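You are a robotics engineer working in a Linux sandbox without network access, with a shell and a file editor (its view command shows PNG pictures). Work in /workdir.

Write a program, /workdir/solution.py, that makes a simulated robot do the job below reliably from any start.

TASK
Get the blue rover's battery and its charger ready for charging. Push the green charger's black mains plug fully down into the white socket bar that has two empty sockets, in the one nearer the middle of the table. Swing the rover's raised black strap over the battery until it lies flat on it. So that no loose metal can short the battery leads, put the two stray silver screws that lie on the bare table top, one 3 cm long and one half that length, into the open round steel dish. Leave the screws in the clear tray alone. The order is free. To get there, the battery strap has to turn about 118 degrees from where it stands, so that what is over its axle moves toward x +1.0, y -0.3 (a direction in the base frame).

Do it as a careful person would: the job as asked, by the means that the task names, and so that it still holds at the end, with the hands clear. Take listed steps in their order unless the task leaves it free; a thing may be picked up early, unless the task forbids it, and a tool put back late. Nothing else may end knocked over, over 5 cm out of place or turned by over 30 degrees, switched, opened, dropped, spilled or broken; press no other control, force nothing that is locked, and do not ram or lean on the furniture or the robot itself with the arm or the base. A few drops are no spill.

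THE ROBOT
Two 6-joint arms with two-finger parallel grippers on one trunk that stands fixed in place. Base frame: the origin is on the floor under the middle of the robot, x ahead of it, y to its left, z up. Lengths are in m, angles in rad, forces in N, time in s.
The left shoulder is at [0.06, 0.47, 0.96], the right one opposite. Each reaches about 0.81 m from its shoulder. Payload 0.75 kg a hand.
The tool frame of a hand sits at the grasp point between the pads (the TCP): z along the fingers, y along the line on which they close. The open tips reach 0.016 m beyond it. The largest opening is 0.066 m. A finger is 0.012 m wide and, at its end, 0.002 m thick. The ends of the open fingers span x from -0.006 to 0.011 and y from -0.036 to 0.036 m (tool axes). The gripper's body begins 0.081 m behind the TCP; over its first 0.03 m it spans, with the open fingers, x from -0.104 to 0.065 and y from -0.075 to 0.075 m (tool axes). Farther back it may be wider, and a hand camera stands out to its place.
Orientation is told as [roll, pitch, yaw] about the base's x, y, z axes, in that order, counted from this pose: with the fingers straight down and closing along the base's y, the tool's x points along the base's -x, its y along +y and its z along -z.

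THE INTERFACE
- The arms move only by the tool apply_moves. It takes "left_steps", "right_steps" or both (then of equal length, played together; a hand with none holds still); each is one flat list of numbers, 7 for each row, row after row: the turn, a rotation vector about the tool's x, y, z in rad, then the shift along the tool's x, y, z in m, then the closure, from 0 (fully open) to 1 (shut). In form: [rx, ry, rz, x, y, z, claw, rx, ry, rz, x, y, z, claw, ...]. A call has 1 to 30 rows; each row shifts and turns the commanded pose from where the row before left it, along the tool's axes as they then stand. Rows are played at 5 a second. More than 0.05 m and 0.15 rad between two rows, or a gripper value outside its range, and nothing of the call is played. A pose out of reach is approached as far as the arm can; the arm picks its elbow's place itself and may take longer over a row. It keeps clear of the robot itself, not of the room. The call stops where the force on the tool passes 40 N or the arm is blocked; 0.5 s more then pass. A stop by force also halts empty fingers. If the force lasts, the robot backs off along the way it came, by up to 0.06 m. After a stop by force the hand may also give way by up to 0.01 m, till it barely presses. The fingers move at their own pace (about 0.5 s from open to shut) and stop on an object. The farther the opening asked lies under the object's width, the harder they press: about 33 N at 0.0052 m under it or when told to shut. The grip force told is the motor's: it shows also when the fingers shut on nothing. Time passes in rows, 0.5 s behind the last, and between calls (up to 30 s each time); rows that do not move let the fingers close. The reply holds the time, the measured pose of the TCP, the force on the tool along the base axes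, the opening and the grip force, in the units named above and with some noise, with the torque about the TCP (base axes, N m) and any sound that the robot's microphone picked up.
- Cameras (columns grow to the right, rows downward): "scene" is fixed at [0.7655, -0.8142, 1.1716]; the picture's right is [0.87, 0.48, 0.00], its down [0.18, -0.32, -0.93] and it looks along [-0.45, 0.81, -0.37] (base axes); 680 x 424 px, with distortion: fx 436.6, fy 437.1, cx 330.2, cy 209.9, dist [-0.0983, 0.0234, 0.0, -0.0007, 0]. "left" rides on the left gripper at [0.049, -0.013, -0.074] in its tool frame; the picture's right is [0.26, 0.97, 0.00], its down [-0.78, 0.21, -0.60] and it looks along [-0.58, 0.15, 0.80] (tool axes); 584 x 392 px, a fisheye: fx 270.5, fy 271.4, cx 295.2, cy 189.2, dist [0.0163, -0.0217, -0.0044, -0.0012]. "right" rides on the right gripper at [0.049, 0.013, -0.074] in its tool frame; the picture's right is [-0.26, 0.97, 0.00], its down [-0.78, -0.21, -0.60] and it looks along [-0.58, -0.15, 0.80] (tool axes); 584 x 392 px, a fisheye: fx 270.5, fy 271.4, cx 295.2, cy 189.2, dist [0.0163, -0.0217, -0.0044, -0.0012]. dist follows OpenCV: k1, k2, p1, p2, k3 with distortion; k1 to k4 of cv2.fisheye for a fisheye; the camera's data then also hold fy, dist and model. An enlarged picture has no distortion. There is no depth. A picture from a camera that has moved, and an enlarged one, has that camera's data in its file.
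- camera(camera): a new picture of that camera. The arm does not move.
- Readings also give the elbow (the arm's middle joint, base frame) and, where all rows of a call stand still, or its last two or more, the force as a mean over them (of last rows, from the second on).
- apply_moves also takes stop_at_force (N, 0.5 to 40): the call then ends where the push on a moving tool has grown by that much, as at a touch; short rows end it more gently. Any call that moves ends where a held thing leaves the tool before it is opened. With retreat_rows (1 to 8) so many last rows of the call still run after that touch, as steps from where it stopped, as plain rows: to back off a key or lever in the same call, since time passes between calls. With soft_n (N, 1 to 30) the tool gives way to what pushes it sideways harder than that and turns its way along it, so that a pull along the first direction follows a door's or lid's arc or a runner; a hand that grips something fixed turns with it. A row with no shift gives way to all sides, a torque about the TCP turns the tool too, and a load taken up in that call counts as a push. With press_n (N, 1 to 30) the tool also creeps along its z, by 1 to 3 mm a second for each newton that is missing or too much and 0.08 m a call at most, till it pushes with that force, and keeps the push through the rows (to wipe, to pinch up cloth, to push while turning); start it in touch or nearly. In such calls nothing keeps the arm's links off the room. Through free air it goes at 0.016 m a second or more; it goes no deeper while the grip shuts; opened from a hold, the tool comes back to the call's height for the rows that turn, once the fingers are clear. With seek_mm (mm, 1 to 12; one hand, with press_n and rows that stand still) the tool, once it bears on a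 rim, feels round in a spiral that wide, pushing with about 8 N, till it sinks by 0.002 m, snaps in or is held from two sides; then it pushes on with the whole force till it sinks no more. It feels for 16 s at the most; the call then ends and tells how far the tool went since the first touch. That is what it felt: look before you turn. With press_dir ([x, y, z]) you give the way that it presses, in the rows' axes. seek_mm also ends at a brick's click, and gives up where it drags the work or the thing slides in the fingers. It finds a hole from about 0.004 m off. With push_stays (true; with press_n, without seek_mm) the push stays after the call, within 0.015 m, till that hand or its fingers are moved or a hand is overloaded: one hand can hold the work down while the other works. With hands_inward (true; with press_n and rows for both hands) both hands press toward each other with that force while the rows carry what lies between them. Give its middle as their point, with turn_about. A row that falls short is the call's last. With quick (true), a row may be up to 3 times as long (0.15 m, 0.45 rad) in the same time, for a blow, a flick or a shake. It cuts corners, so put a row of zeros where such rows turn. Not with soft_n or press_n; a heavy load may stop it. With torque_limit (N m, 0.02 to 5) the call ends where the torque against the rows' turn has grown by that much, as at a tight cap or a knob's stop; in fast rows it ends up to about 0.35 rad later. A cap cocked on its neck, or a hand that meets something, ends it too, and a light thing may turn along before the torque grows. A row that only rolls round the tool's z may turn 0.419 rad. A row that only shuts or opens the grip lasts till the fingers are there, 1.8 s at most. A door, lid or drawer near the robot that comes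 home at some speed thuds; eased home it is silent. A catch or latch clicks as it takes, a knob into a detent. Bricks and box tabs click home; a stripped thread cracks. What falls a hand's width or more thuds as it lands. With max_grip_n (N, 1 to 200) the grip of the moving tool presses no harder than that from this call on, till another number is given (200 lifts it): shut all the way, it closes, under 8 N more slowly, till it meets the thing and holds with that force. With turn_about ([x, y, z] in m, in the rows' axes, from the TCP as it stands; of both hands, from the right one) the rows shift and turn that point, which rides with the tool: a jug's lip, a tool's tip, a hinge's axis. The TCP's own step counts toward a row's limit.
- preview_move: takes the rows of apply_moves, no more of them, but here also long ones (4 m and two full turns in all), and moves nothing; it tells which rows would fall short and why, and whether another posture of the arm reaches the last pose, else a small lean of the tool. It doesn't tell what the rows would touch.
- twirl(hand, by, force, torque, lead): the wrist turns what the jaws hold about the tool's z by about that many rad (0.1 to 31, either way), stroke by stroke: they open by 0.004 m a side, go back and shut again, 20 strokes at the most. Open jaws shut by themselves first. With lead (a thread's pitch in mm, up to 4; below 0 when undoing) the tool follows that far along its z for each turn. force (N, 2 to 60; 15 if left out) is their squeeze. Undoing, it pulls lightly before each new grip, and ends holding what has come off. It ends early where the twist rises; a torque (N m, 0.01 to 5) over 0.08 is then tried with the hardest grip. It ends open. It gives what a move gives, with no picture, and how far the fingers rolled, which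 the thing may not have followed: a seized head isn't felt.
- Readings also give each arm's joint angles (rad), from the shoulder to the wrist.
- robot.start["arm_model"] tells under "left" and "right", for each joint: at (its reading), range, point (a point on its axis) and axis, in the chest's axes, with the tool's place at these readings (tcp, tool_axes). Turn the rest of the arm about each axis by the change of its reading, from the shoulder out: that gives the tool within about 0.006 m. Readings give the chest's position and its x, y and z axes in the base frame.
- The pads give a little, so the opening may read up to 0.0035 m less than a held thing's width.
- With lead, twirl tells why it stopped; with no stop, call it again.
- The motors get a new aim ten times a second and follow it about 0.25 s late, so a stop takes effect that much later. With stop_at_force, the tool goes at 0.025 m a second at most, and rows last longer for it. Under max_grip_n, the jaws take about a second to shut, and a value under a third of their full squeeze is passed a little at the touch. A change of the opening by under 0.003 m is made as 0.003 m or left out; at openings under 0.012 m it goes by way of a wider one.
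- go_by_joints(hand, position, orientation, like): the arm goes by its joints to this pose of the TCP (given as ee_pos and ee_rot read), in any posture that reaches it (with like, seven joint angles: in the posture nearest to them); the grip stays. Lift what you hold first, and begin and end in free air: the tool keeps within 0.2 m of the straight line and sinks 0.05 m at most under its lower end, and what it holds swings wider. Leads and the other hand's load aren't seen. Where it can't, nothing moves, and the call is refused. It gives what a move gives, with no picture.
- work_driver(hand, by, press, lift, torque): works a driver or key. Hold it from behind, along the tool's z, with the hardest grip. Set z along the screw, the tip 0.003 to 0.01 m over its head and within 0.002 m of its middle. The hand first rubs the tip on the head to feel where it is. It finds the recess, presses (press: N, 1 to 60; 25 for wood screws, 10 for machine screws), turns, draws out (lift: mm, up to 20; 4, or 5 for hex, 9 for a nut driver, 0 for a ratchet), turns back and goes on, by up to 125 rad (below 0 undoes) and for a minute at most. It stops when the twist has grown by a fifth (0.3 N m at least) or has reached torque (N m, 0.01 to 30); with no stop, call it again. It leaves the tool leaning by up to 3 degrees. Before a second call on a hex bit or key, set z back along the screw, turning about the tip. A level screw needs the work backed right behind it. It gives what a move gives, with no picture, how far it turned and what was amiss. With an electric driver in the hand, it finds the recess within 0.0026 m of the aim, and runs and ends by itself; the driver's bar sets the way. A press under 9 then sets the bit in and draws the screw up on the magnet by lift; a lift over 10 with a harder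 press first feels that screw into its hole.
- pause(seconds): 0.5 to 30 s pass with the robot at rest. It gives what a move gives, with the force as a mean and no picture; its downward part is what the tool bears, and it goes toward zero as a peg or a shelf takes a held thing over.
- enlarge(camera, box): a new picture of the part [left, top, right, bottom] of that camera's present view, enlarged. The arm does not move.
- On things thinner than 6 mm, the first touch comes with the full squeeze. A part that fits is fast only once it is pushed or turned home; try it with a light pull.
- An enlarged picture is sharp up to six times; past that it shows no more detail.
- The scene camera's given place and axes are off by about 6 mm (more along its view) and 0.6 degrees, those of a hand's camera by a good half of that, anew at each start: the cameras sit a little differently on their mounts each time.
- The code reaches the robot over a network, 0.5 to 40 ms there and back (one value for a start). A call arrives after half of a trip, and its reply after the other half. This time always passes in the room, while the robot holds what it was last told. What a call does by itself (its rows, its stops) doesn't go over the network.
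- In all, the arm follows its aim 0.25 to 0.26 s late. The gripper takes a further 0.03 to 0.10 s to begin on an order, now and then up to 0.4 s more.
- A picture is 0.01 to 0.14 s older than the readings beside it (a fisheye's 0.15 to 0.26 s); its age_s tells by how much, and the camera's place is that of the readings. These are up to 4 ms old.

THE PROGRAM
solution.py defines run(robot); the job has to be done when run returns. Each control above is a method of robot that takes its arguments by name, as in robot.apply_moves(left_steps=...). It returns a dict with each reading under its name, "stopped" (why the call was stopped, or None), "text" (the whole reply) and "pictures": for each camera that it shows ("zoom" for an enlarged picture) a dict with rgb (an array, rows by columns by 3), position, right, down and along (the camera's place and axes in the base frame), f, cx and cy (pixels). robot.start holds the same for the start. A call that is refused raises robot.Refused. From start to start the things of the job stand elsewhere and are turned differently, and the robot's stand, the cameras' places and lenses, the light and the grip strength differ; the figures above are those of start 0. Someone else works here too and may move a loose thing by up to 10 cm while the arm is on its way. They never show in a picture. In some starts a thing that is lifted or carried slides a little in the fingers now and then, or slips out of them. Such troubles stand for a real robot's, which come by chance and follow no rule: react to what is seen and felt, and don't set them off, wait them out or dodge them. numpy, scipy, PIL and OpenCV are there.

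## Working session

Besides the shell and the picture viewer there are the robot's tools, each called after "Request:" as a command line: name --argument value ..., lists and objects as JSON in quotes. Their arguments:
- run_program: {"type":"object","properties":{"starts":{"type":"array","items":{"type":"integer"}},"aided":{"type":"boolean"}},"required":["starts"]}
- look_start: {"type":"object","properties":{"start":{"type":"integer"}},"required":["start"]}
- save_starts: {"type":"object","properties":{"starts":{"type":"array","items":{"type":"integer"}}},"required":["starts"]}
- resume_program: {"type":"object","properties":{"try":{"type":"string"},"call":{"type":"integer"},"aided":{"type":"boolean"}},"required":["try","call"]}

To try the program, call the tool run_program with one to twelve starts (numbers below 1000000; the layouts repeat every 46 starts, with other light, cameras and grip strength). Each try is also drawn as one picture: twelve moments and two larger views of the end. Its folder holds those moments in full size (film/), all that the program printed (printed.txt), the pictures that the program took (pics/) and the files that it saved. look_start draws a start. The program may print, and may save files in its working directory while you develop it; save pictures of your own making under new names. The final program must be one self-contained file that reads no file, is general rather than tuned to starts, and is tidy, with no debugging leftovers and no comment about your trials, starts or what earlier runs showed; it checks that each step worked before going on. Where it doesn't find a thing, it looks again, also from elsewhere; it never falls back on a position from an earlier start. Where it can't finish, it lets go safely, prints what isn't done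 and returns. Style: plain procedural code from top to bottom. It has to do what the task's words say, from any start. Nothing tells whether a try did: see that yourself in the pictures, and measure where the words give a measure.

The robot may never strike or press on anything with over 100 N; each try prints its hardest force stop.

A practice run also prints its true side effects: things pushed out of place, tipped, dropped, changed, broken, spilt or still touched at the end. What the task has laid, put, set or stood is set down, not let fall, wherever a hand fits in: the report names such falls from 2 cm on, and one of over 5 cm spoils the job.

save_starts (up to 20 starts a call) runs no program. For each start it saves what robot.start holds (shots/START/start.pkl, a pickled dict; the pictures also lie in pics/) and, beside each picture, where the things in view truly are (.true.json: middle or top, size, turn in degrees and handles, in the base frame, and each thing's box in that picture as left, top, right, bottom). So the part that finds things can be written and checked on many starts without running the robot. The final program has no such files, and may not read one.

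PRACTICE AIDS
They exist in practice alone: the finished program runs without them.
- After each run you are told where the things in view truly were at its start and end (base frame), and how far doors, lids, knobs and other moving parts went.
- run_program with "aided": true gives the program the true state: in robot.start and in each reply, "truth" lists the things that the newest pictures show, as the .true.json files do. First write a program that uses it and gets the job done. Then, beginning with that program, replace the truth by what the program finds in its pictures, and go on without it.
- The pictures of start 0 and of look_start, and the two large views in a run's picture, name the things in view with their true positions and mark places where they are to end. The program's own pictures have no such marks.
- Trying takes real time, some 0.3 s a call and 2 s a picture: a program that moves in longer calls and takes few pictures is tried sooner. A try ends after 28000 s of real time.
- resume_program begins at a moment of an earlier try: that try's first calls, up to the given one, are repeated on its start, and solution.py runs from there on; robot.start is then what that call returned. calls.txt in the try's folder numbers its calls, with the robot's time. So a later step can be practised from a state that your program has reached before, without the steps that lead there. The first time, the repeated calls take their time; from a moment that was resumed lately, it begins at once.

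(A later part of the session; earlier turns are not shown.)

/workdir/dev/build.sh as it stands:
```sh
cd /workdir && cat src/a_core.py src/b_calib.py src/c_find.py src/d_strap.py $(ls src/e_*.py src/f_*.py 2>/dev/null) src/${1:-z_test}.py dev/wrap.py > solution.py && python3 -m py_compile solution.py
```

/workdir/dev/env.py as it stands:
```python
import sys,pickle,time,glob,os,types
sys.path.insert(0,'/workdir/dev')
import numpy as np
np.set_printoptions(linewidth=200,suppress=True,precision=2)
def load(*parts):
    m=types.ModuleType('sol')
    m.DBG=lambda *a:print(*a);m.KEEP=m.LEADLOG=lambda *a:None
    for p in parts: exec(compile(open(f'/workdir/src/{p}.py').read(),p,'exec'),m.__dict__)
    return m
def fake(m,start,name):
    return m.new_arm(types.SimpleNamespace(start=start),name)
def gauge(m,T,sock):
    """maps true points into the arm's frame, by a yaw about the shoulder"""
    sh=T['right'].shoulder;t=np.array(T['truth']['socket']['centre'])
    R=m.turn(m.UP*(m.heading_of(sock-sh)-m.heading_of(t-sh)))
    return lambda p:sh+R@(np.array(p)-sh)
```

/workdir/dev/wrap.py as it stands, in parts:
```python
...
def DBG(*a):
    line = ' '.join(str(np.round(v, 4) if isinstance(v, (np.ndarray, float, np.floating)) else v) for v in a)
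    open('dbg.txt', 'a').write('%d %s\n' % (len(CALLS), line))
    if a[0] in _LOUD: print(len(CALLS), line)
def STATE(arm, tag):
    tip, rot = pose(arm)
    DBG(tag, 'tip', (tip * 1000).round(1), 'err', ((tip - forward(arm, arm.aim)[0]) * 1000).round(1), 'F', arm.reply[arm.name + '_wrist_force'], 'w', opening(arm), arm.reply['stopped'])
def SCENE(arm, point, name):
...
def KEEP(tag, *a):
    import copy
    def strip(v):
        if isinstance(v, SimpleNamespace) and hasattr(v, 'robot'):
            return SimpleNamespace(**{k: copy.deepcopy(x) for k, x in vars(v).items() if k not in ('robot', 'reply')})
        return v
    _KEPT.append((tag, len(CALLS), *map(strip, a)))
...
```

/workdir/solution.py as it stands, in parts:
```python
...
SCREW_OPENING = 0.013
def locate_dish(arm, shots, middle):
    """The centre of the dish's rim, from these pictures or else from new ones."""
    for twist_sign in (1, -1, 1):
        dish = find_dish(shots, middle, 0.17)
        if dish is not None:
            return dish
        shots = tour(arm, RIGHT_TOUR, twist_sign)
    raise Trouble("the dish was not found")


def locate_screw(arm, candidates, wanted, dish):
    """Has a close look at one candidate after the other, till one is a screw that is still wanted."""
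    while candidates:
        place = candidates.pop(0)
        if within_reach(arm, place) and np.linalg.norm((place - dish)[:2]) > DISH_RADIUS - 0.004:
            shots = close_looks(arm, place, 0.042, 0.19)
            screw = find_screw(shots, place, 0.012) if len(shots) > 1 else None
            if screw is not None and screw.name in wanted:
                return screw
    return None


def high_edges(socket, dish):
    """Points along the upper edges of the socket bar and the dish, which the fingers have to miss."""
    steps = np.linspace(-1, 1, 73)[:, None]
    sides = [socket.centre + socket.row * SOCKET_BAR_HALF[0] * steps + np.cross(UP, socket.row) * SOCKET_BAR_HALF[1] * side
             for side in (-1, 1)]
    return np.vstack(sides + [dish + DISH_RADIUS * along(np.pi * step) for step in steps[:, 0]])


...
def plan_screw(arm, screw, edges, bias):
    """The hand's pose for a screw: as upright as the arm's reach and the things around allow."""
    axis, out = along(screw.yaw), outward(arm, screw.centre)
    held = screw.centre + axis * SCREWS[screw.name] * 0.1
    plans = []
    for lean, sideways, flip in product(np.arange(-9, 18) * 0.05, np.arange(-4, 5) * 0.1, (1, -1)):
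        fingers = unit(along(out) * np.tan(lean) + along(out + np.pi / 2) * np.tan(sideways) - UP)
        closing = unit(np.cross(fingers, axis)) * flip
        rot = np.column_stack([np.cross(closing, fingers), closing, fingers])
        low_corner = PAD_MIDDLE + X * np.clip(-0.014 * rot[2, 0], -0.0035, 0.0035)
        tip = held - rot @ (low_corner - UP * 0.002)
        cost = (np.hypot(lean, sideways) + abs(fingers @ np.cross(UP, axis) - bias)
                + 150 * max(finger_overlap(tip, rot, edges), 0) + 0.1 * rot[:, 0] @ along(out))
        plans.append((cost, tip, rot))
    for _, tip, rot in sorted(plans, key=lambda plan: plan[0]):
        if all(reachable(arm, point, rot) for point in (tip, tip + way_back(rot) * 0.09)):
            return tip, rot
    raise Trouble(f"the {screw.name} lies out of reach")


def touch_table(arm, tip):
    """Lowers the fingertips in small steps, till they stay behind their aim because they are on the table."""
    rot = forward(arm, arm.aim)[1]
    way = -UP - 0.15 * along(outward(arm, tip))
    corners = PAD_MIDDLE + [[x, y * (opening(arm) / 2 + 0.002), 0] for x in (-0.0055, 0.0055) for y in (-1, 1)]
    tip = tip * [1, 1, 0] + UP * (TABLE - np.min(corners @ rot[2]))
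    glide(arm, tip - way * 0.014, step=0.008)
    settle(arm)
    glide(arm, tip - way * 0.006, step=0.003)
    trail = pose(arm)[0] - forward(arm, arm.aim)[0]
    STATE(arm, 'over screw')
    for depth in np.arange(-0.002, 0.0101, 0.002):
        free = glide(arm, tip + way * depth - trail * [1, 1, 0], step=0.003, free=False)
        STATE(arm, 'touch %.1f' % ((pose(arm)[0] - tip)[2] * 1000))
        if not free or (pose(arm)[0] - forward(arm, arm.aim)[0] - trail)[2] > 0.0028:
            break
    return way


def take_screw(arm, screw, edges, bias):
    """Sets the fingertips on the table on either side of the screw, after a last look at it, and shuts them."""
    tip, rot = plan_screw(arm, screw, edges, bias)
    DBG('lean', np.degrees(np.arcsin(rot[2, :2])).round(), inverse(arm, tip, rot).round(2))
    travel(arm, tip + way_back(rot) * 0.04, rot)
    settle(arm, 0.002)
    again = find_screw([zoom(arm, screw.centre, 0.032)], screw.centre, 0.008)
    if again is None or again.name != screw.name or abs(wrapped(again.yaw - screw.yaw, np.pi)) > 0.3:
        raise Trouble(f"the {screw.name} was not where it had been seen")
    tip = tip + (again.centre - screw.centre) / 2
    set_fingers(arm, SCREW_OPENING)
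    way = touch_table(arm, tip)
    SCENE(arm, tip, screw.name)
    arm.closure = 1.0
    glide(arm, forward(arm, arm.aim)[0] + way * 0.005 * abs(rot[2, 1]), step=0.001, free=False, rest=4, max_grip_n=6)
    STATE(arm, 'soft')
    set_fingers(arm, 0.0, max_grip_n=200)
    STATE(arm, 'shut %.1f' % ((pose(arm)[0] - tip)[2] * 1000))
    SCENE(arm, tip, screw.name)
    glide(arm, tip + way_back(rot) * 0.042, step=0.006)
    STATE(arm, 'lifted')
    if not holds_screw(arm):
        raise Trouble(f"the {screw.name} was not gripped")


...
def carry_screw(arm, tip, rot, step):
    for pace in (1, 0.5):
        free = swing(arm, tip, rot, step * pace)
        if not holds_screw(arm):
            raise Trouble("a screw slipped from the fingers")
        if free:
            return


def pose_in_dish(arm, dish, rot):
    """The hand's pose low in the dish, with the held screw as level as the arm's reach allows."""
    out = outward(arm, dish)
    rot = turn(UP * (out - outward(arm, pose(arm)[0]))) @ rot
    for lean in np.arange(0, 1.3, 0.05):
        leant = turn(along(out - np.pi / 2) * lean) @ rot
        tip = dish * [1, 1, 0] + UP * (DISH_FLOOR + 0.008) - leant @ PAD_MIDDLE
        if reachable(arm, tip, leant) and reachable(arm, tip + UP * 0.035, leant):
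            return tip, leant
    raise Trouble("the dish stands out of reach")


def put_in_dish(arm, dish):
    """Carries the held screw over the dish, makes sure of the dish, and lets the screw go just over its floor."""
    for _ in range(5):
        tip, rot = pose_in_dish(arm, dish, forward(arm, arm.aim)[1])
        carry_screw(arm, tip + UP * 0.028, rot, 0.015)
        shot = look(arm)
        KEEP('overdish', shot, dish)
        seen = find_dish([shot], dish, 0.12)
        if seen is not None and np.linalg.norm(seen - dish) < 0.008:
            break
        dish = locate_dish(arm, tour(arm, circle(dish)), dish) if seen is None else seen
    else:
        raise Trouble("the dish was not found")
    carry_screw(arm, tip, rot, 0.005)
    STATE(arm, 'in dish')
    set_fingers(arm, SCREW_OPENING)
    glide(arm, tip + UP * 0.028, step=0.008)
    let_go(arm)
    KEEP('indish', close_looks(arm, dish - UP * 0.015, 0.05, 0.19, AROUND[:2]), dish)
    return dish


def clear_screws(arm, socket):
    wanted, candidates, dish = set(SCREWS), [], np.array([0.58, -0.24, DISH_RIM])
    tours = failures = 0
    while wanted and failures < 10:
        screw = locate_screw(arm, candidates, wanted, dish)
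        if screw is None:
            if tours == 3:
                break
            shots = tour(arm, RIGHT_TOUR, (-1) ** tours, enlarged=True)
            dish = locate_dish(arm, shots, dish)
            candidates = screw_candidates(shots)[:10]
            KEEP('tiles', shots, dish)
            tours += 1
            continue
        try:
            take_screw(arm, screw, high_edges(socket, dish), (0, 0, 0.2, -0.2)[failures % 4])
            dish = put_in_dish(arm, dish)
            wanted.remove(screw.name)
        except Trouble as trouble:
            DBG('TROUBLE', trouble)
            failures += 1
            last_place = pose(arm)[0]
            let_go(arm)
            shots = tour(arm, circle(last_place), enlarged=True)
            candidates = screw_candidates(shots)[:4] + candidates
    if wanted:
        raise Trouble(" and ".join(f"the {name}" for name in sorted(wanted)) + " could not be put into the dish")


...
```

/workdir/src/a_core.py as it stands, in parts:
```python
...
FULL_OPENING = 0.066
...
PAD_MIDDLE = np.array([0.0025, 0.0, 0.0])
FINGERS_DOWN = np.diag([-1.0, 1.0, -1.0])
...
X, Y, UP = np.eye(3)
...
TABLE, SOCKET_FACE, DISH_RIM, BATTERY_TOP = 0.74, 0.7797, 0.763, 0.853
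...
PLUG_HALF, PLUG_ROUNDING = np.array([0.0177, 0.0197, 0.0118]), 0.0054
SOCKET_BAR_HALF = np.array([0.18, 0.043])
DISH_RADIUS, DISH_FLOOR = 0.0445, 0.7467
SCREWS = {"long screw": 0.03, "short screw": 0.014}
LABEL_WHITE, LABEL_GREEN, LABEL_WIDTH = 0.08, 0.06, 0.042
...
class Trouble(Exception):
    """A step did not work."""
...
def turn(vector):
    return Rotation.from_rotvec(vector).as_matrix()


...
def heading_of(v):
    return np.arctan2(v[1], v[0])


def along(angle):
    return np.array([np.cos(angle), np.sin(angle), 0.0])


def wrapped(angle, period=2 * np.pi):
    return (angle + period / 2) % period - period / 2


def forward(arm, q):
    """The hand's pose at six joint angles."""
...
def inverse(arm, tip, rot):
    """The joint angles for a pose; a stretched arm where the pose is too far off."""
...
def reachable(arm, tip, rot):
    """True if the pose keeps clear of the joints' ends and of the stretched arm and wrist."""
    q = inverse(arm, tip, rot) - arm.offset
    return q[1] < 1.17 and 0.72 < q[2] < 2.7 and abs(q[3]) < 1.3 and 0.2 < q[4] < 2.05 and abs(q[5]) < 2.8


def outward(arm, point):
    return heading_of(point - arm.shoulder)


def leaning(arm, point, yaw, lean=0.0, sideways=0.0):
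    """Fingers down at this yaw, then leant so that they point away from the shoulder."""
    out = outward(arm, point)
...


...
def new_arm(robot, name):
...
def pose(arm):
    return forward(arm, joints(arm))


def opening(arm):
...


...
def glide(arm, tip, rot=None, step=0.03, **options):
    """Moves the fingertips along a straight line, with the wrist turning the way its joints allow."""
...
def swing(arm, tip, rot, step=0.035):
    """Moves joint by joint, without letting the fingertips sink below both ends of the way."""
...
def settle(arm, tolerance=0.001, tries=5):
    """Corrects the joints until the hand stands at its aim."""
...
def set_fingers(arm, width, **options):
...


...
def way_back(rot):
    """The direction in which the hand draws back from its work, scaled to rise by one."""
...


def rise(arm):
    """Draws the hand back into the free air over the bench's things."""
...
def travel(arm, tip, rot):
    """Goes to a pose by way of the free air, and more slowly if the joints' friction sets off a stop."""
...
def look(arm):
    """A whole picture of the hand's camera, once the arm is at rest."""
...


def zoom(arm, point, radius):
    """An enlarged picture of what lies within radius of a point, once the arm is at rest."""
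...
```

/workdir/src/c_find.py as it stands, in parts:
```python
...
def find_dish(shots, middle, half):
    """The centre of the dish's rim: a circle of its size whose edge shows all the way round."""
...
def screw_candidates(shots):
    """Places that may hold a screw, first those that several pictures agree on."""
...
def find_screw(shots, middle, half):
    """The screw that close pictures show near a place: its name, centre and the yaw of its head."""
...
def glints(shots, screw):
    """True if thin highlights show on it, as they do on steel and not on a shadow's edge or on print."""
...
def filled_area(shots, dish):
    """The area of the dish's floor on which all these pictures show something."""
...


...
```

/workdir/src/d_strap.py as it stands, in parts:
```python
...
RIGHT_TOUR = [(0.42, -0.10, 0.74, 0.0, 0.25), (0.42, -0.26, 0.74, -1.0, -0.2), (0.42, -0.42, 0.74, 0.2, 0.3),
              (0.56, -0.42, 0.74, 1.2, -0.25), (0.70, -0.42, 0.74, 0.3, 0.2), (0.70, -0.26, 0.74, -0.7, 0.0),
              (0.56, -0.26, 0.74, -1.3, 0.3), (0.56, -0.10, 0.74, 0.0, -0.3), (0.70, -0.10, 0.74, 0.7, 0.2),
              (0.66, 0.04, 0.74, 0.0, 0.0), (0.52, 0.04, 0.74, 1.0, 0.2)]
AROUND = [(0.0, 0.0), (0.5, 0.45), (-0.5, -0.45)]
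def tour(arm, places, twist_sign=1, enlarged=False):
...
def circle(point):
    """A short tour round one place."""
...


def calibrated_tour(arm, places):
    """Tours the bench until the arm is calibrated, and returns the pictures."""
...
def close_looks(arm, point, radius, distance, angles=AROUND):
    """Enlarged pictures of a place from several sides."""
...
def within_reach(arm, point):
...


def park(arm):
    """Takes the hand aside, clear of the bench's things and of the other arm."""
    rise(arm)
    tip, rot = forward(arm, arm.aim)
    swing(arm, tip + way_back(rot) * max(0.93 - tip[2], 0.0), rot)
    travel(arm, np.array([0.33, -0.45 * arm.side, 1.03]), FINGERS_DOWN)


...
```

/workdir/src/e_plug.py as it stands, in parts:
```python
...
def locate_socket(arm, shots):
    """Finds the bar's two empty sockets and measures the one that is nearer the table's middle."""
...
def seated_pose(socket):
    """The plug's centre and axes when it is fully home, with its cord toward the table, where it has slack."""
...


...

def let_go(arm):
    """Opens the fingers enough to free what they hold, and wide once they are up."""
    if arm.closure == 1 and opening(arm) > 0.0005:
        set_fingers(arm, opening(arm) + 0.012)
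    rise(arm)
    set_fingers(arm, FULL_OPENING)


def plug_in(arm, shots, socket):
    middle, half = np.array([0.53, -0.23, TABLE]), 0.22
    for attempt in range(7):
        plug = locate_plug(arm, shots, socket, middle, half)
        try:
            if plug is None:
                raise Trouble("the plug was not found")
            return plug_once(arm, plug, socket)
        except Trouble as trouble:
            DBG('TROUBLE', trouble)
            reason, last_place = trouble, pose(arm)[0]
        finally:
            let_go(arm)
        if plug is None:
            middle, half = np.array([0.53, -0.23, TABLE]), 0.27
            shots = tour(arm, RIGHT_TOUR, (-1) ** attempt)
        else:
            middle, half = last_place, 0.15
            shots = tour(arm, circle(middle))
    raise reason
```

```bash
cd /workdir && cat > src/f_screw.py <<'E'


# ---------------------------------------------------------------- the screws

def locate_dish(arm, shots, middle):
    """The centre of the dish's rim, from these pictures or else from new ones."""
    for twist_sign in (1, -1, 1):
        dish = find_dish(shots, middle, 0.17)
        if dish is not None:
            return dish
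        shots = tour(arm, RIGHT_TOUR, twist_sign)
    raise Trouble("the dish was not found")


def locate_screw(arm, candidates, wanted, dish):
    """Has a close look at one candidate after the other, till one is a screw that is still wanted."""
    while candidates:
        place = candidates.pop(0)
        if within_reach(arm, place) and np.linalg.norm((place - dish)[:2]) > DISH_RADIUS - 0.004:
            shots = close_looks(arm, place, 0.042, 0.19)
            screw = find_screw(shots, place, 0.014) if len(shots) > 1 else None
            if screw is not None and screw.name in wanted and glints(shots, screw):
                return screw
    return None


def high_edges(socket, dish):
    """Points along the upper edges of the socket bar and the dish, which the fingers have to miss."""
    steps = np.linspace(-1, 1, 73)[:, None]
    sides = [socket.centre + socket.row * SOCKET_BAR_HALF[0] * steps + np.cross(UP, socket.row) * SOCKET_BAR_HALF[1] * side
             for side in (-1, 1)]
    return np.vstack(sides + [dish + DISH_RADIUS * along(np.pi * step) for step in steps[:, 0]])


def finger_overlap(tip, rot, width, points):
    """How deep the points reach into the wedge of the fingers at this opening."""
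    x, y, z = ((points - tip) @ rot - PAD_MIDDLE).T
    return np.max(np.min([0.008 - 0.3 * z - np.abs(x), width / 2 + 0.004 - 0.45 * z - np.abs(y), -z], axis=0))


def plan_screw(arm, screw, edges, bias):
    """The hand's pose and opening for a screw: as upright as the arm's reach and the things around allow.

    Both fingertips have to get down to the table, so the line on which they close stays nearly level.
    Where the hand must lean, that line lies askew to the screw, which turns as the fingers shut.
    """
    held = screw.centre + along(screw.yaw) * SCREWS[screw.name] * 0.1
    plans = []
    for skew, pitch, roll, flip in product(np.arange(-10, 11) * 0.1, np.arange(-15, 9) * 0.05, (0, -0.12, 0.12), (0, np.pi)):
        rot = turn(UP * (screw.yaw + skew + flip)) @ turn(Y * pitch) @ turn(X * roll) @ FINGERS_DOWN
        low_corner = PAD_MIDDLE + X * np.clip(-0.014 * rot[2, 0], -0.0035, 0.0035)
        tip, width = held - rot @ (low_corner - UP * 0.002), SCREW_OPENING + 0.01 * abs(np.tan(skew))
        cost = (abs(pitch) + pitch ** 2 + 0.4 * abs(skew - bias) + 0.5 * skew ** 2 + 2.5 * abs(roll)
                + 150 * max(finger_overlap(tip, rot, width, edges), 0) + 0.1 * rot[:, 0] @ along(outward(arm, tip)))
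        plans.append((cost, tip, rot, width))
    for _, tip, rot, width in sorted(plans, key=lambda plan: plan[0]):
        if all(reachable(arm, point, rot) for point in (tip, tip + way_back(rot) * 0.09)):
            DBG('grasp', 'skew %d pitch %d roll %d' % tuple(np.degrees([wrapped(heading_of(rot[:, 1]) - screw.yaw + np.pi / 2, np.pi), *np.arcsin(rot[2, :2])])), 'over', finger_overlap(tip, rot, width, edges), inverse(arm, tip, rot).round(2))
            return tip, rot, width
    raise Trouble(f"the {screw.name} lies out of reach")


def touch_table(arm, tip):
    """Lowers the fingertips in small steps, till they stay behind their aim because they are on the table."""
    rot = forward(arm, arm.aim)[1]
    way = -UP - 0.15 * along(outward(arm, tip))
    corners = PAD_MIDDLE + [[x, y * (opening(arm) / 2 + 0.002), 0] for x in (-0.0055, 0.0055) for y in (-1, 1)]
    tip = tip * [1, 1, 0] + UP * (TABLE - np.min(corners @ rot[2]))
    firm = 0.005 * np.linalg.norm((tip - arm.shoulder)[:2])
    glide(arm, tip - way * 0.011, step=0.008)
    settle(arm)
    STATE(arm, 'over screw')
    for depth in np.arange(-0.005, 0.0111, 0.002):
        before = (pose(arm)[0] - tip)[2]
        free = glide(arm, tip + way * depth, step=0.003, free=False)
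        height = (pose(arm)[0] - tip)[2]
        STATE(arm, 'touch %.1f' % (height * 1000))
        if not free or before - height < 0.0007 and firm - depth < height < 0.003:
            break


def take_screw(arm, screw, edges, bias):
    """Sets the fingertips on the table on either side of the screw, after a last look at it, and shuts them."""
    tip, rot, width = plan_screw(arm, screw, edges, bias)
    travel(arm, tip + way_back(rot) * 0.045, rot)
    settle(arm, 0.002)
    again = find_screw([zoom(arm, screw.centre, 0.032)], screw.centre, 0.008)
    if again is None or again.name != screw.name or abs(wrapped(again.yaw - screw.yaw, np.pi)) > 0.3:
        raise Trouble(f"the {screw.name} was not where it had been seen")
    tip = tip + (again.centre - screw.centre) / 2
    set_fingers(arm, width)
    touch_table(arm, tip)
    SCENE(arm, tip, screw.name)
    arm.closure = 1.0
    glide(arm, forward(arm, arm.aim)[0] - UP * width / 2 * abs(rot[2, 1]), step=0.001, free=False, rest=4, max_grip_n=6)
    STATE(arm, 'soft')
    set_fingers(arm, 0.0, max_grip_n=200)
    STATE(arm, 'shut %.1f' % ((pose(arm)[0] - tip)[2] * 1000))
    SCENE(arm, tip, screw.name)
    glide(arm, tip + way_back(rot) * 0.042, step=0.006)
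    STATE(arm, 'lifted')
    if not holds_screw(arm):
        raise Trouble(f"the {screw.name} was not gripped")


def holds_screw(arm):
    return arm.closure == 1 and 0.0007 < opening(arm) < 0.015


def carry_screw(arm, tip, rot, step):
    for pace in (1, 0.5):
        free = swing(arm, tip, rot, step * pace)
        if not holds_screw(arm):
            raise Trouble("a screw slipped from the fingers")
        if free:
            return


def pose_in_dish(arm, dish, rot):
    """The hand's pose low in the dish, with the held screw as level as the arm's reach allows."""
    out = outward(arm, dish)
    rot = turn(UP * (out - outward(arm, pose(arm)[0]))) @ rot
    for lean in np.arange(0, 1.3, 0.05):
        leant = turn(along(out - np.pi / 2) * lean) @ rot
        tip = dish * [1, 1, 0] + UP * (DISH_FLOOR + 0.008) - leant @ PAD_MIDDLE
        if reachable(arm, tip, leant) and reachable(arm, tip + UP * 0.035, leant):
            return tip, leant
    raise Trouble("the dish stands out of reach")


def put_in_dish(arm, dish):
    """Carries the held screw over the dish, makes sure of the dish, and lets the screw go just over its floor."""
    for _ in range(5):
        tip, rot = pose_in_dish(arm, dish, forward(arm, arm.aim)[1])
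        carry_screw(arm, tip + UP * 0.028, rot, 0.015)
        shot = look(arm)
        KEEP('overdish', shot, dish)
        seen = find_dish([shot], dish, 0.12)
        if seen is not None and np.linalg.norm(seen - dish) < 0.008:
            break
        dish = locate_dish(arm, tour(arm, circle(dish)), dish) if seen is None else seen
    else:
        raise Trouble("the dish was not found")
    carry_screw(arm, tip, rot, 0.005)
    STATE(arm, 'in dish')
    set_fingers(arm, opening(arm) + 0.009)
    glide(arm, tip + UP * 0.028, step=0.008)
    let_go(arm)
    return dish


def look_into_dish(arm, dish):
    """Where the dish stands now, and how much of its floor is covered."""
    shots = close_looks(arm, dish - UP * 0.008, 0.06, 0.2, AROUND[:2])
    seen = find_dish(shots, dish, 0.008)
    if seen is None:
        seen = locate_dish(arm, tour(arm, circle(dish)), dish)
        shots = close_looks(arm, seen - UP * 0.008, 0.06, 0.2, AROUND[:2])
    KEEP('indish', shots, seen)
    DBG('filled', filled_area(shots, seen) * 1e6)
    return seen, filled_area(shots, seen)


def clear_screws(arm, socket):
    wanted, candidates, dish = set(SCREWS), [], np.array([0.58, -0.24, DISH_RIM])
    tours = failures = covered = 0
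    while wanted and failures < 12:
        screw = locate_screw(arm, candidates, wanted, dish)
        if screw is None:
            if tours == 4:
                break
            shots = tour(arm, RIGHT_TOUR, (-1) ** tours, enlarged=True)
            dish = locate_dish(arm, shots, dish)
            candidates = screw_candidates(shots)[:10]
            KEEP('tiles', shots, dish)
            tours += 1
            continue
        try:
            take_screw(arm, screw, high_edges(socket, dish), (0, 0, 0.4, -0.4)[failures % 4])
            dish = put_in_dish(arm, dish)
            last_place = dish
        except Trouble as trouble:
            DBG('TROUBLE', trouble)
            last_place = pose(arm)[0]
            let_go(arm)
        if np.linalg.norm((last_place - dish)[:2]) < 2 * DISH_RADIUS:
            before, (dish, covered) = covered, look_into_dish(arm, dish)
            if covered > before + 0.00003:
                wanted.remove(screw.name)
                continue
        failures += 1
        nearby = screw_candidates(tour(arm, circle(last_place), enlarged=True))[:4]
        candidates = sorted(nearby + [screw.centre], key=lambda place: np.linalg.norm(place - last_place)) + candidates
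    if wanted:
        raise Trouble(" and ".join(f"the {name}" for name in sorted(wanted)) + " could not be put into the dish")
E
sed -i 's/^SCREWS = {"long screw": 0.03, "short screw": 0.014}/SCREWS, SCREW_OPENING = {"long screw": 0.03, "short screw": 0.014}, 0.013/' src/a_core.py
cat > dev/t21.py <<'E'
from env import *
import json
m=load('a_core','b_calib','c_find','d_strap','e_plug','f_screw')
R=[]
m.DBG=lambda *a:R.append('%s over %.1f q5 %.1f q3 %.1f q4 %.1f'%(a[1],a[3]*1000,a[4][5],a[4][3],a[4][4]))
for s in range(30):
    st=pickle.load(open(f'../shots/{s}/start.pkl','rb'))
    T={}
    for f in glob.glob(f'../shots/{s}/pics/*.true.json'):
        j=json.load(open(f))
        for t in (j if isinstance(j,list) else j['things']): T[t['name']]=t
    arm=fake(m,st,'right')
    so=types.SimpleNamespace(centre=np.array(T['socket']['centre'])*[1,1,0]+m.UP*m.SOCKET_FACE,row=m.along(np.radians(T['socket']['yaw'])))
    dish=np.array(T['steel parts dish']['centre'])*[1,1,0]+m.UP*m.DISH_RIM
    out=[]
    for n in m.SCREWS:
        if n not in T: out.append('-');continue
        sc=types.SimpleNamespace(name=n,centre=np.array(T[n]['centre']),yaw=np.radians(T[n]['yaw']))
        t0=time.time()
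        try:
            tip,rot,w=m.plan_screw(arm,sc,m.high_edges(so,dish),0)
            m.pose=lambda a:(tip,rot)
            t2,r2=m.pose_in_dish(arm,dish,rot)
            out.append('r %.2f %s dish %d/%d'%(np.linalg.norm((sc.centre-arm.shoulder)[:2]),R[-1],*np.degrees(np.arcsin(r2[2,:2]))))
        except m.Trouble as e: out.append(str(e))
    print(s,' || '.join(out))
print(time.time()-t0)
E
cd dev && python3 t21.py
```

```text
0 r 0.61 skew 0 pitch 0 roll 6 over -36.1 q5 1.8 q3 -0.0 q4 1.2 dish 0/6 || r 0.44 skew 0 pitch 0 roll 0 over -15.4 q5 -1.3 q3 0.0 q4 0.8 dish -1/-5
1 r 0.67 skew -40 pitch -28 roll 0 over -35.5 q5 -0.6 q3 0.3 q4 0.8 dish -28/0 || r 0.52 skew 0 pitch 0 roll 0 over -54.3 q5 0.7 q3 0.0 q4 1.0 dish -13/10
2 r 0.58 skew 0 pitch -2 roll 0 over -23.2 q5 0.5 q3 -0.0 q4 1.2 dish -5/1 || r 0.51 skew 0 pitch 0 roll 0 over -38.9 q5 -0.9 q3 -0.0 q4 1.0 dish -3/-4
3 r 0.62 skew 6 pitch -8 roll 6 over -83.7 q5 1.3 q3 -0.1 q4 1.1 dish -8/6 || r 0.50 skew 0 pitch 0 roll 0 over -56.7 q5 0.3 q3 0.0 q4 0.9 dish 0/0
4 - || -
5 r 0.69 skew 5 pitch -37 roll 0 over -7.5 q5 0.7 q3 -0.4 q4 0.6 dish -37/0 || r 0.54 skew 0 pitch 0 roll 0 over -117.6 q5 0.2 q3 -0.0 q4 1.1 dish -8/1
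6 r 0.55 skew 0 pitch 0 roll 0 over -36.3 q5 0.9 q3 0.0 q4 1.1 dish 0/0 || r 0.59 skew 11 pitch -5 roll 0 over -21.5 q5 1.3 q3 -0.1 q4 1.2 dish -5/0
7 r 0.60 skew 0 pitch -5 roll 0 over -103.8 q5 0.2 q3 -0.0 q4 1.2 dish -5/0 || -
8 r 0.69 skew 0 pitch -31 roll 0 over -5.5 q5 -0.1 q3 0.1 q4 0.7 dish -31/0 || r 0.41 skew 5 pitch 5 roll 6 over -0.0 q5 -0.7 q3 0.0 q4 0.9 dish -13/-9
9 - || r 0.47 skew 0 pitch 0 roll 0 over -34.2 q5 -0.5 q3 0.0 q4 0.9 dish 0/0
10 r 0.64 skew -19 pitch -20 roll -6 over -18.7 q5 -1.1 q3 0.3 q4 1.0 dish -20/-6 || -
11 r 0.63 skew 0 pitch -17 roll 0 over -59.5 q5 0.7 q3 -0.2 q4 1.0 dish -17/0 || -
12 r 0.68 skew 45 pitch -37 roll 0 over 2.3 q5 0.9 q3 -0.6 q4 0.7 dish -37/0 || r 0.57 skew 0 pitch 0 roll 0 over -15.1 q5 0.5 q3 0.0 q4 1.2 dish -7/3
13 r 0.67 skew -11 pitch -28 roll 0 over -73.6 q5 -0.7 q3 0.3 q4 0.8 dish -28/0 || -
14 - || r 0.40 skew 0 pitch 0 roll 0 over -9.3 q5 -0.5 q3 0.0 q4 0.7 dish 0/0
15 r 0.68 skew 43 pitch -31 roll 5 over -36.7 q5 0.9 q3 -0.4 q4 0.8 dish -31/5 || r 0.62 skew 0 pitch -14 roll 0 over -17.5 q5 0.6 q3 -0.1 q4 1.1 dish -14/0
16 r 0.59 skew 0 pitch -5 roll 0 over -24.4 q5 -0.8 q3 0.1 q4 1.2 dish -5/0 || r 0.50 skew 0 pitch 0 roll 0 over -3.9 q5 1.1 q3 -0.0 q4 1.0 dish 0/0
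17 r 0.68 skew -28 pitch -31 roll 0 over -60.3 q5 -0.4 q3 0.2 q4 0.7 dish -31/0 || -
18 r 0.63 skew -30 pitch -17 roll -6 over -104.8 q5 -1.1 q3 0.2 q4 1.0 dish -17/-6 || r 0.37 skew -5 pitch 0 roll 6 over -0.0 q5 -1.4 q3 0.0 q4 0.8 dish 0/4
19 - || -
20 r 0.64 skew 24 pitch -17 roll 6 over -52.7 q5 1.1 q3 -0.2 q4 1.0 dish -17/6 || r 0.44 skew 0 pitch 0 roll 0 over -32.0 q5 -0.4 q3 0.0 q4 0.8 dish 0/0
21 r 0.58 skew 0 pitch -2 roll 0 over -38.2 q5 -1.1 q3 0.1 q4 1.2 dish -2/0 || r 0.51 skew 0 pitch 0 roll 0 over -45.0 q5 -1.4 q3 0.0 q4 1.0 dish 0/0
22 r 0.56 skew 0 pitch 0 roll 0 over -21.2 q5 0.6 q3 0.0 q4 1.2 dish 0/0 || r 0.45 skew 0 pitch 0 roll 0 over -37.3 q5 -0.8 q3 0.0 q4 0.8 dish 0/0
23 r 0.58 skew 0 pitch -2 roll 0 over -29.6 q5 1.5 q3 -0.1 q4 1.2 dish -2/0 || -
24 r 0.65 skew 31 pitch -22 roll 6 over -32.3 q5 1.1 q3 -0.3 q4 1.0 dish -22/6 || r 0.36 skew 0 pitch 0 roll 6 over 6.9 q5 -1.2 q3 0.1 q4 0.8 dish 0/6
25 r 0.62 skew 0 pitch -11 roll 0 over -35.7 q5 -0.2 q3 0.0 q4 1.1 dish -11/0 || r 0.50 skew 0 pitch 0 roll 0 over -54.4 q5 0.8 q3 -0.0 q4 1.0 dish -5/6
26 r 0.66 skew -22 pitch -25 roll 0 over -8.6 q5 -0.8 q3 0.3 q4 0.9 dish -25/0 || r 0.43 skew 0 pitch 0 roll 0 over 0.2 q5 -1.0 q3 0.0 q4 0.8 dish -4/-7
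27 r 0.62 skew 0 pitch -11 roll 0 over -37.7 q5 0.6 q3 -0.1 q4 1.1 dish -11/0 || r 0.44 skew 0 pitch 0 roll 0 over -36.7 q5 1.1 q3 -0.0 q4 0.8 dish 0/0
28 r 0.61 skew 5 pitch -11 roll 0 over -10.1 q5 0.8 q3 -0.1 q4 1.1 dish -11/0 || r 0.50 skew 0 pitch 0 roll 0 over -17.1 q5 0.7 q3 0.0 q4 0.9 dish 0/0
29 r 0.61 skew 0 pitch -2 roll 6 over -42.2 q5 1.2 q3 -0.0 q4 1.2 dish -2/6 || r 0.45 skew 0 pitch 0 roll 0 over -26.8 q5 -0.4 q3 0.0 q4 0.8 dish 0/0
0.17079973220825195
```

```bash
cd /workdir && python3 - <<'E'
p='src/f_screw.py'; s=open(p).read()
a=s.index('def pose_in_dish')
s=s[:a]+'''def pose_in_dish(arm, dish, aside):
    """The most upright pose of the hand low in the dish, so far aside from its middle."""
    out = outward(arm, dish)
    for lean in np.arange(0, 0.8, 0.05):
        rot = leaning(arm, dish, out, lean)
        tip = dish * [1, 1, 0] + along(out + np.pi / 2) * aside + UP * (DISH_FLOOR + 0.009) - rot @ PAD_MIDDLE
        if reachable(arm, tip, rot) and reachable(arm, tip + UP * 0.035, rot):
            return tip, rot
    raise Trouble("the dish stands out of reach")


def put_in_dish(arm, dish, aside):
    """Carries the held screw over the dish, makes sure of the dish, and lets the screw go just over its floor."""
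    for _ in range(3):
        tip, rot = pose_in_dish(arm, dish, aside)
        carry_screw(arm, tip + UP * 0.028, rot, 0.015)
        shot = look(arm)
        KEEP('overdish', shot, dish)
        seen = find_dish([shot], dish, 0.12)
        if seen is None:
            break
        if np.linalg.norm(seen - dish) < 0.008:
            carry_screw(arm, tip, rot, 0.005)
            STATE(arm, 'in dish')
            set_fingers(arm, opening(arm) + 0.009)
            glide(arm, tip + UP * 0.028, step=0.008)
            return
        dish = seen
    raise Trouble("the dish was not where it had been seen")


def move_screw(arm, screw, socket, dish, aside, bias):
    """One go at a screw. If the dish cannot take it, it is laid back. Tells where it last was, and if it was carried."""
    carried = False
    try:
        tip, rot, width = plan_screw(arm, screw, high_edges(socket, dish), bias)
        take_screw(arm, screw, tip, rot, width)
        carried = True
        put_in_dish(arm, dish, aside)
    except Trouble as trouble:
        DBG('TROUBLE', trouble)
        if holds_screw(arm):
            swing(arm, tip + UP * 0.04, rot, 0.015)
            glide(arm, tip + UP * 0.004, step=0.005, free=False)
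    last_place = pose(arm)[0] if carried else screw.centre
    let_go(arm)
    return last_place, carried


def look_into_dish(arm, dish):
    """Where the dish stands now, and how much of its floor is covered."""
    shots = close_looks(arm, dish - UP * 0.008, 0.06, 0.2, AROUND[:2])
    seen = find_dish(shots, dish, 0.008)
    if seen is None:
        seen = locate_dish(arm, tour(arm, circle(dish)), dish)
        shots = close_looks(arm, seen - UP * 0.008, 0.06, 0.2, AROUND[:2])
    KEEP('indish', shots, seen)
    DBG('filled', filled_area(shots, seen) * 1e6)
    return seen, filled_area(shots, seen)


def clear_screws(arm, socket):
    """Searches the table for the screws and moves one after the other, till both show in the dish."""
    wanted, candidates, dish = set(SCREWS), [], np.array([0.58, -0.24, DISH_RIM])
    tours = failures = covered = 0
    while wanted and failures < 12:
        screw = locate_screw(arm, candidates, wanted, dish)
        if screw is None:
            if tours == 4:
                break
            shots = tour(arm, RIGHT_TOUR, (-1) ** tours, enlarged=True)
            dish = locate_dish(arm, shots, dish)
            candidates = screw_candidates(shots)[:10]
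            KEEP('tiles', shots, dish)
            tours += 1
            continue
        aside = 0.008 if len(wanted) == 2 else -0.008
        last_place, carried = move_screw(arm, screw, socket, dish, aside, (0, 0, 0.4, -0.4)[failures % 4])
        if carried:
            before, (dish, covered) = covered, look_into_dish(arm, dish)
            if covered > before + SCREW_AREA:
                wanted.remove(screw.name)
                continue
        failures += 1
        shots = tour(arm, circle(last_place), enlarged=True)
        nearby = screw_candidates(shots)[:4] + [screw.centre]
        candidates = sorted(nearby, key=lambda place: np.linalg.norm(place - last_place)) + candidates
    if wanted:
        raise Trouble(" and ".join(f"the {name}" for name in sorted(wanted)) + " did not show in the dish")
'''
s=s.replace('''def take_screw(arm, screw, edges, bias):
    """Sets the fingertips on the table on either side of the screw, after a last look at it, and shuts them."""
    tip, rot, width = plan_screw(arm, screw, edges, bias)
''','''def take_screw(arm, screw, tip, rot, width):
    """Sets the fingertips on the table on either side of the screw, after a last look at it, and shuts them."""
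''')
s=s.replace('''    """Points along the upper edges of the socket bar and the dish, which the fingers have to miss."""''','''    """Points along the upper edges of the socket bar, the seated plug and the dish, which the fingers have to miss."""''')
s=s.replace('''    return np.vstack(sides + [dish''','''    centre, rot = seated_pose(socket)
    plug = centre + UP * PLUG_HALF[2] - rot[:, 1] * 0.025 * (1 + steps)
    return np.vstack(sides + [plug] + [dish''')
s=s.replace("+ 150 * max(","+ 250 * max(")
open(p,'w').write(s)
p='src/a_core.py'; s=open(p).read()
s=s.replace('''SCREWS, SCREW_OPENING = {"long screw": 0.03, "short screw": 0.014}, 0.013''','''SCREWS = {"long screw": 0.03, "short screw": 0.014}
SCREW_OPENING, SCREW_AREA = 0.013, 45e-6''')
open(p,'w').write(s)
p='src/d_strap.py'; s=open(p).read()
s=s.replace('''def park(arm):
    """Takes the hand aside, clear of the bench's things and of the other arm."""
    rise(arm)
''','''def let_go(arm):
    """Opens the fingers enough to free what they hold, and wide once they are up."""
    if arm.closure == 1 and opening(arm) > 0.0005:
        set_fingers(arm, opening(arm) + 0.012)
    rise(arm)
    if arm.closure > 0:
        set_fingers(arm, FULL_OPENING)


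def park(arm):
    """Takes the hand aside, clear of the bench's things and of the other arm."""
    let_go(arm)
''')
open(p,'w').write(s)
p='src/e_plug.py'; s=open(p).read()
a=s.index('def let_go'); b=s.index('def plug_in(')
s=s[:a]+s[b:]
open(p,'w').write(s)
open('src/z_main.py','w').write('''

# ---------------------------------------------------------------- the job

def survey(arm):
    """Calibrates the arm over its half of the bench. Returns the pictures and the socket."""
    shots = calibrated_tour(arm, RIGHT_TOUR)
    socket = locate_socket(arm, shots)
    KEEP('tour', shots, arm, socket)
    return shots, socket


def do(arm, name, step, *arguments):
    """Carries out one step of the job and returns its result, or else prints that it is not done."""
    try:
        return step(arm, *arguments)
    except (Trouble, arm.robot.Refused) as trouble:
        print(f"Not done: {name} ({trouble}).")
        return None


def run(robot):
    left, right = new_arm(robot, "left"), new_arm(robot, "right")
    do(right, "taking the right hand aside", park)
    do(left, "folding the battery strap down", fold_strap)
    do(left, "taking the left hand aside", park)
    surveyed = do(right, "plugging the charger in and putting the screws into the dish", survey)
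    if surveyed is not None:
        shots, socket = surveyed
        do(right, "plugging the charger in", plug_in, shots, socket)
        do(right, "putting the screws into the dish", clear_screws, socket)
    do(right, "taking the right hand aside", park)
''')
E
sed -i 's/:-z_test/:-z_main/' dev/build.sh; sed -i 's/t2,r2=m.pose_in_dish(arm,dish,rot)/t2,r2=m.pose_in_dish(arm,dish,0.008)/' dev/t21.py; sh dev/build.sh; cd dev; python3 t21.py | grep -E '^(5|8|12|18|24|26) '
```

```text
5 r 0.69 skew 5 pitch -37 roll 0 over -7.5 q5 0.7 q3 -0.4 q4 0.6 dish -8/0 || r 0.54 skew 0 pitch 0 roll 0 over -117.6 q5 0.2 q3 -0.0 q4 1.1 dish -8/0
8 r 0.69 skew 0 pitch -31 roll 0 over -5.5 q5 -0.1 q3 0.1 q4 0.7 dish -17/0 || r 0.41 skew 5 pitch 5 roll 6 over -0.0 q5 -0.7 q3 0.0 q4 0.9 dish -17/0
12 r 0.68 skew 45 pitch -37 roll 0 over 2.3 q5 0.9 q3 -0.6 q4 0.7 dish -8/0 || r 0.57 skew 0 pitch 0 roll 0 over -15.1 q5 0.5 q3 0.0 q4 1.2 dish -8/0
18 r 0.63 skew -30 pitch -17 roll -6 over -104.8 q5 -1.1 q3 0.2 q4 1.0 dish 0/0 || r 0.37 skew -5 pitch 0 roll 6 over -0.0 q5 -1.4 q3 0.0 q4 0.8 dish 0/0
24 r 0.65 skew 31 pitch -22 roll 6 over -32.3 q5 1.1 q3 -0.3 q4 1.0 dish 0/0 || r 0.36 skew -48 pitch 22 roll 6 over 0.7 q5 -0.3 q3 -0.0 q4 1.2 dish 0/0
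26 r 0.66 skew -22 pitch -25 roll 0 over -8.6 q5 -0.8 q3 0.3 q4 0.9 dish -8/0 || r 0.43 skew 0 pitch 2 roll 0 over -0.2 q5 -0.9 q3 -0.1 q4 0.8 dish -8/0
```

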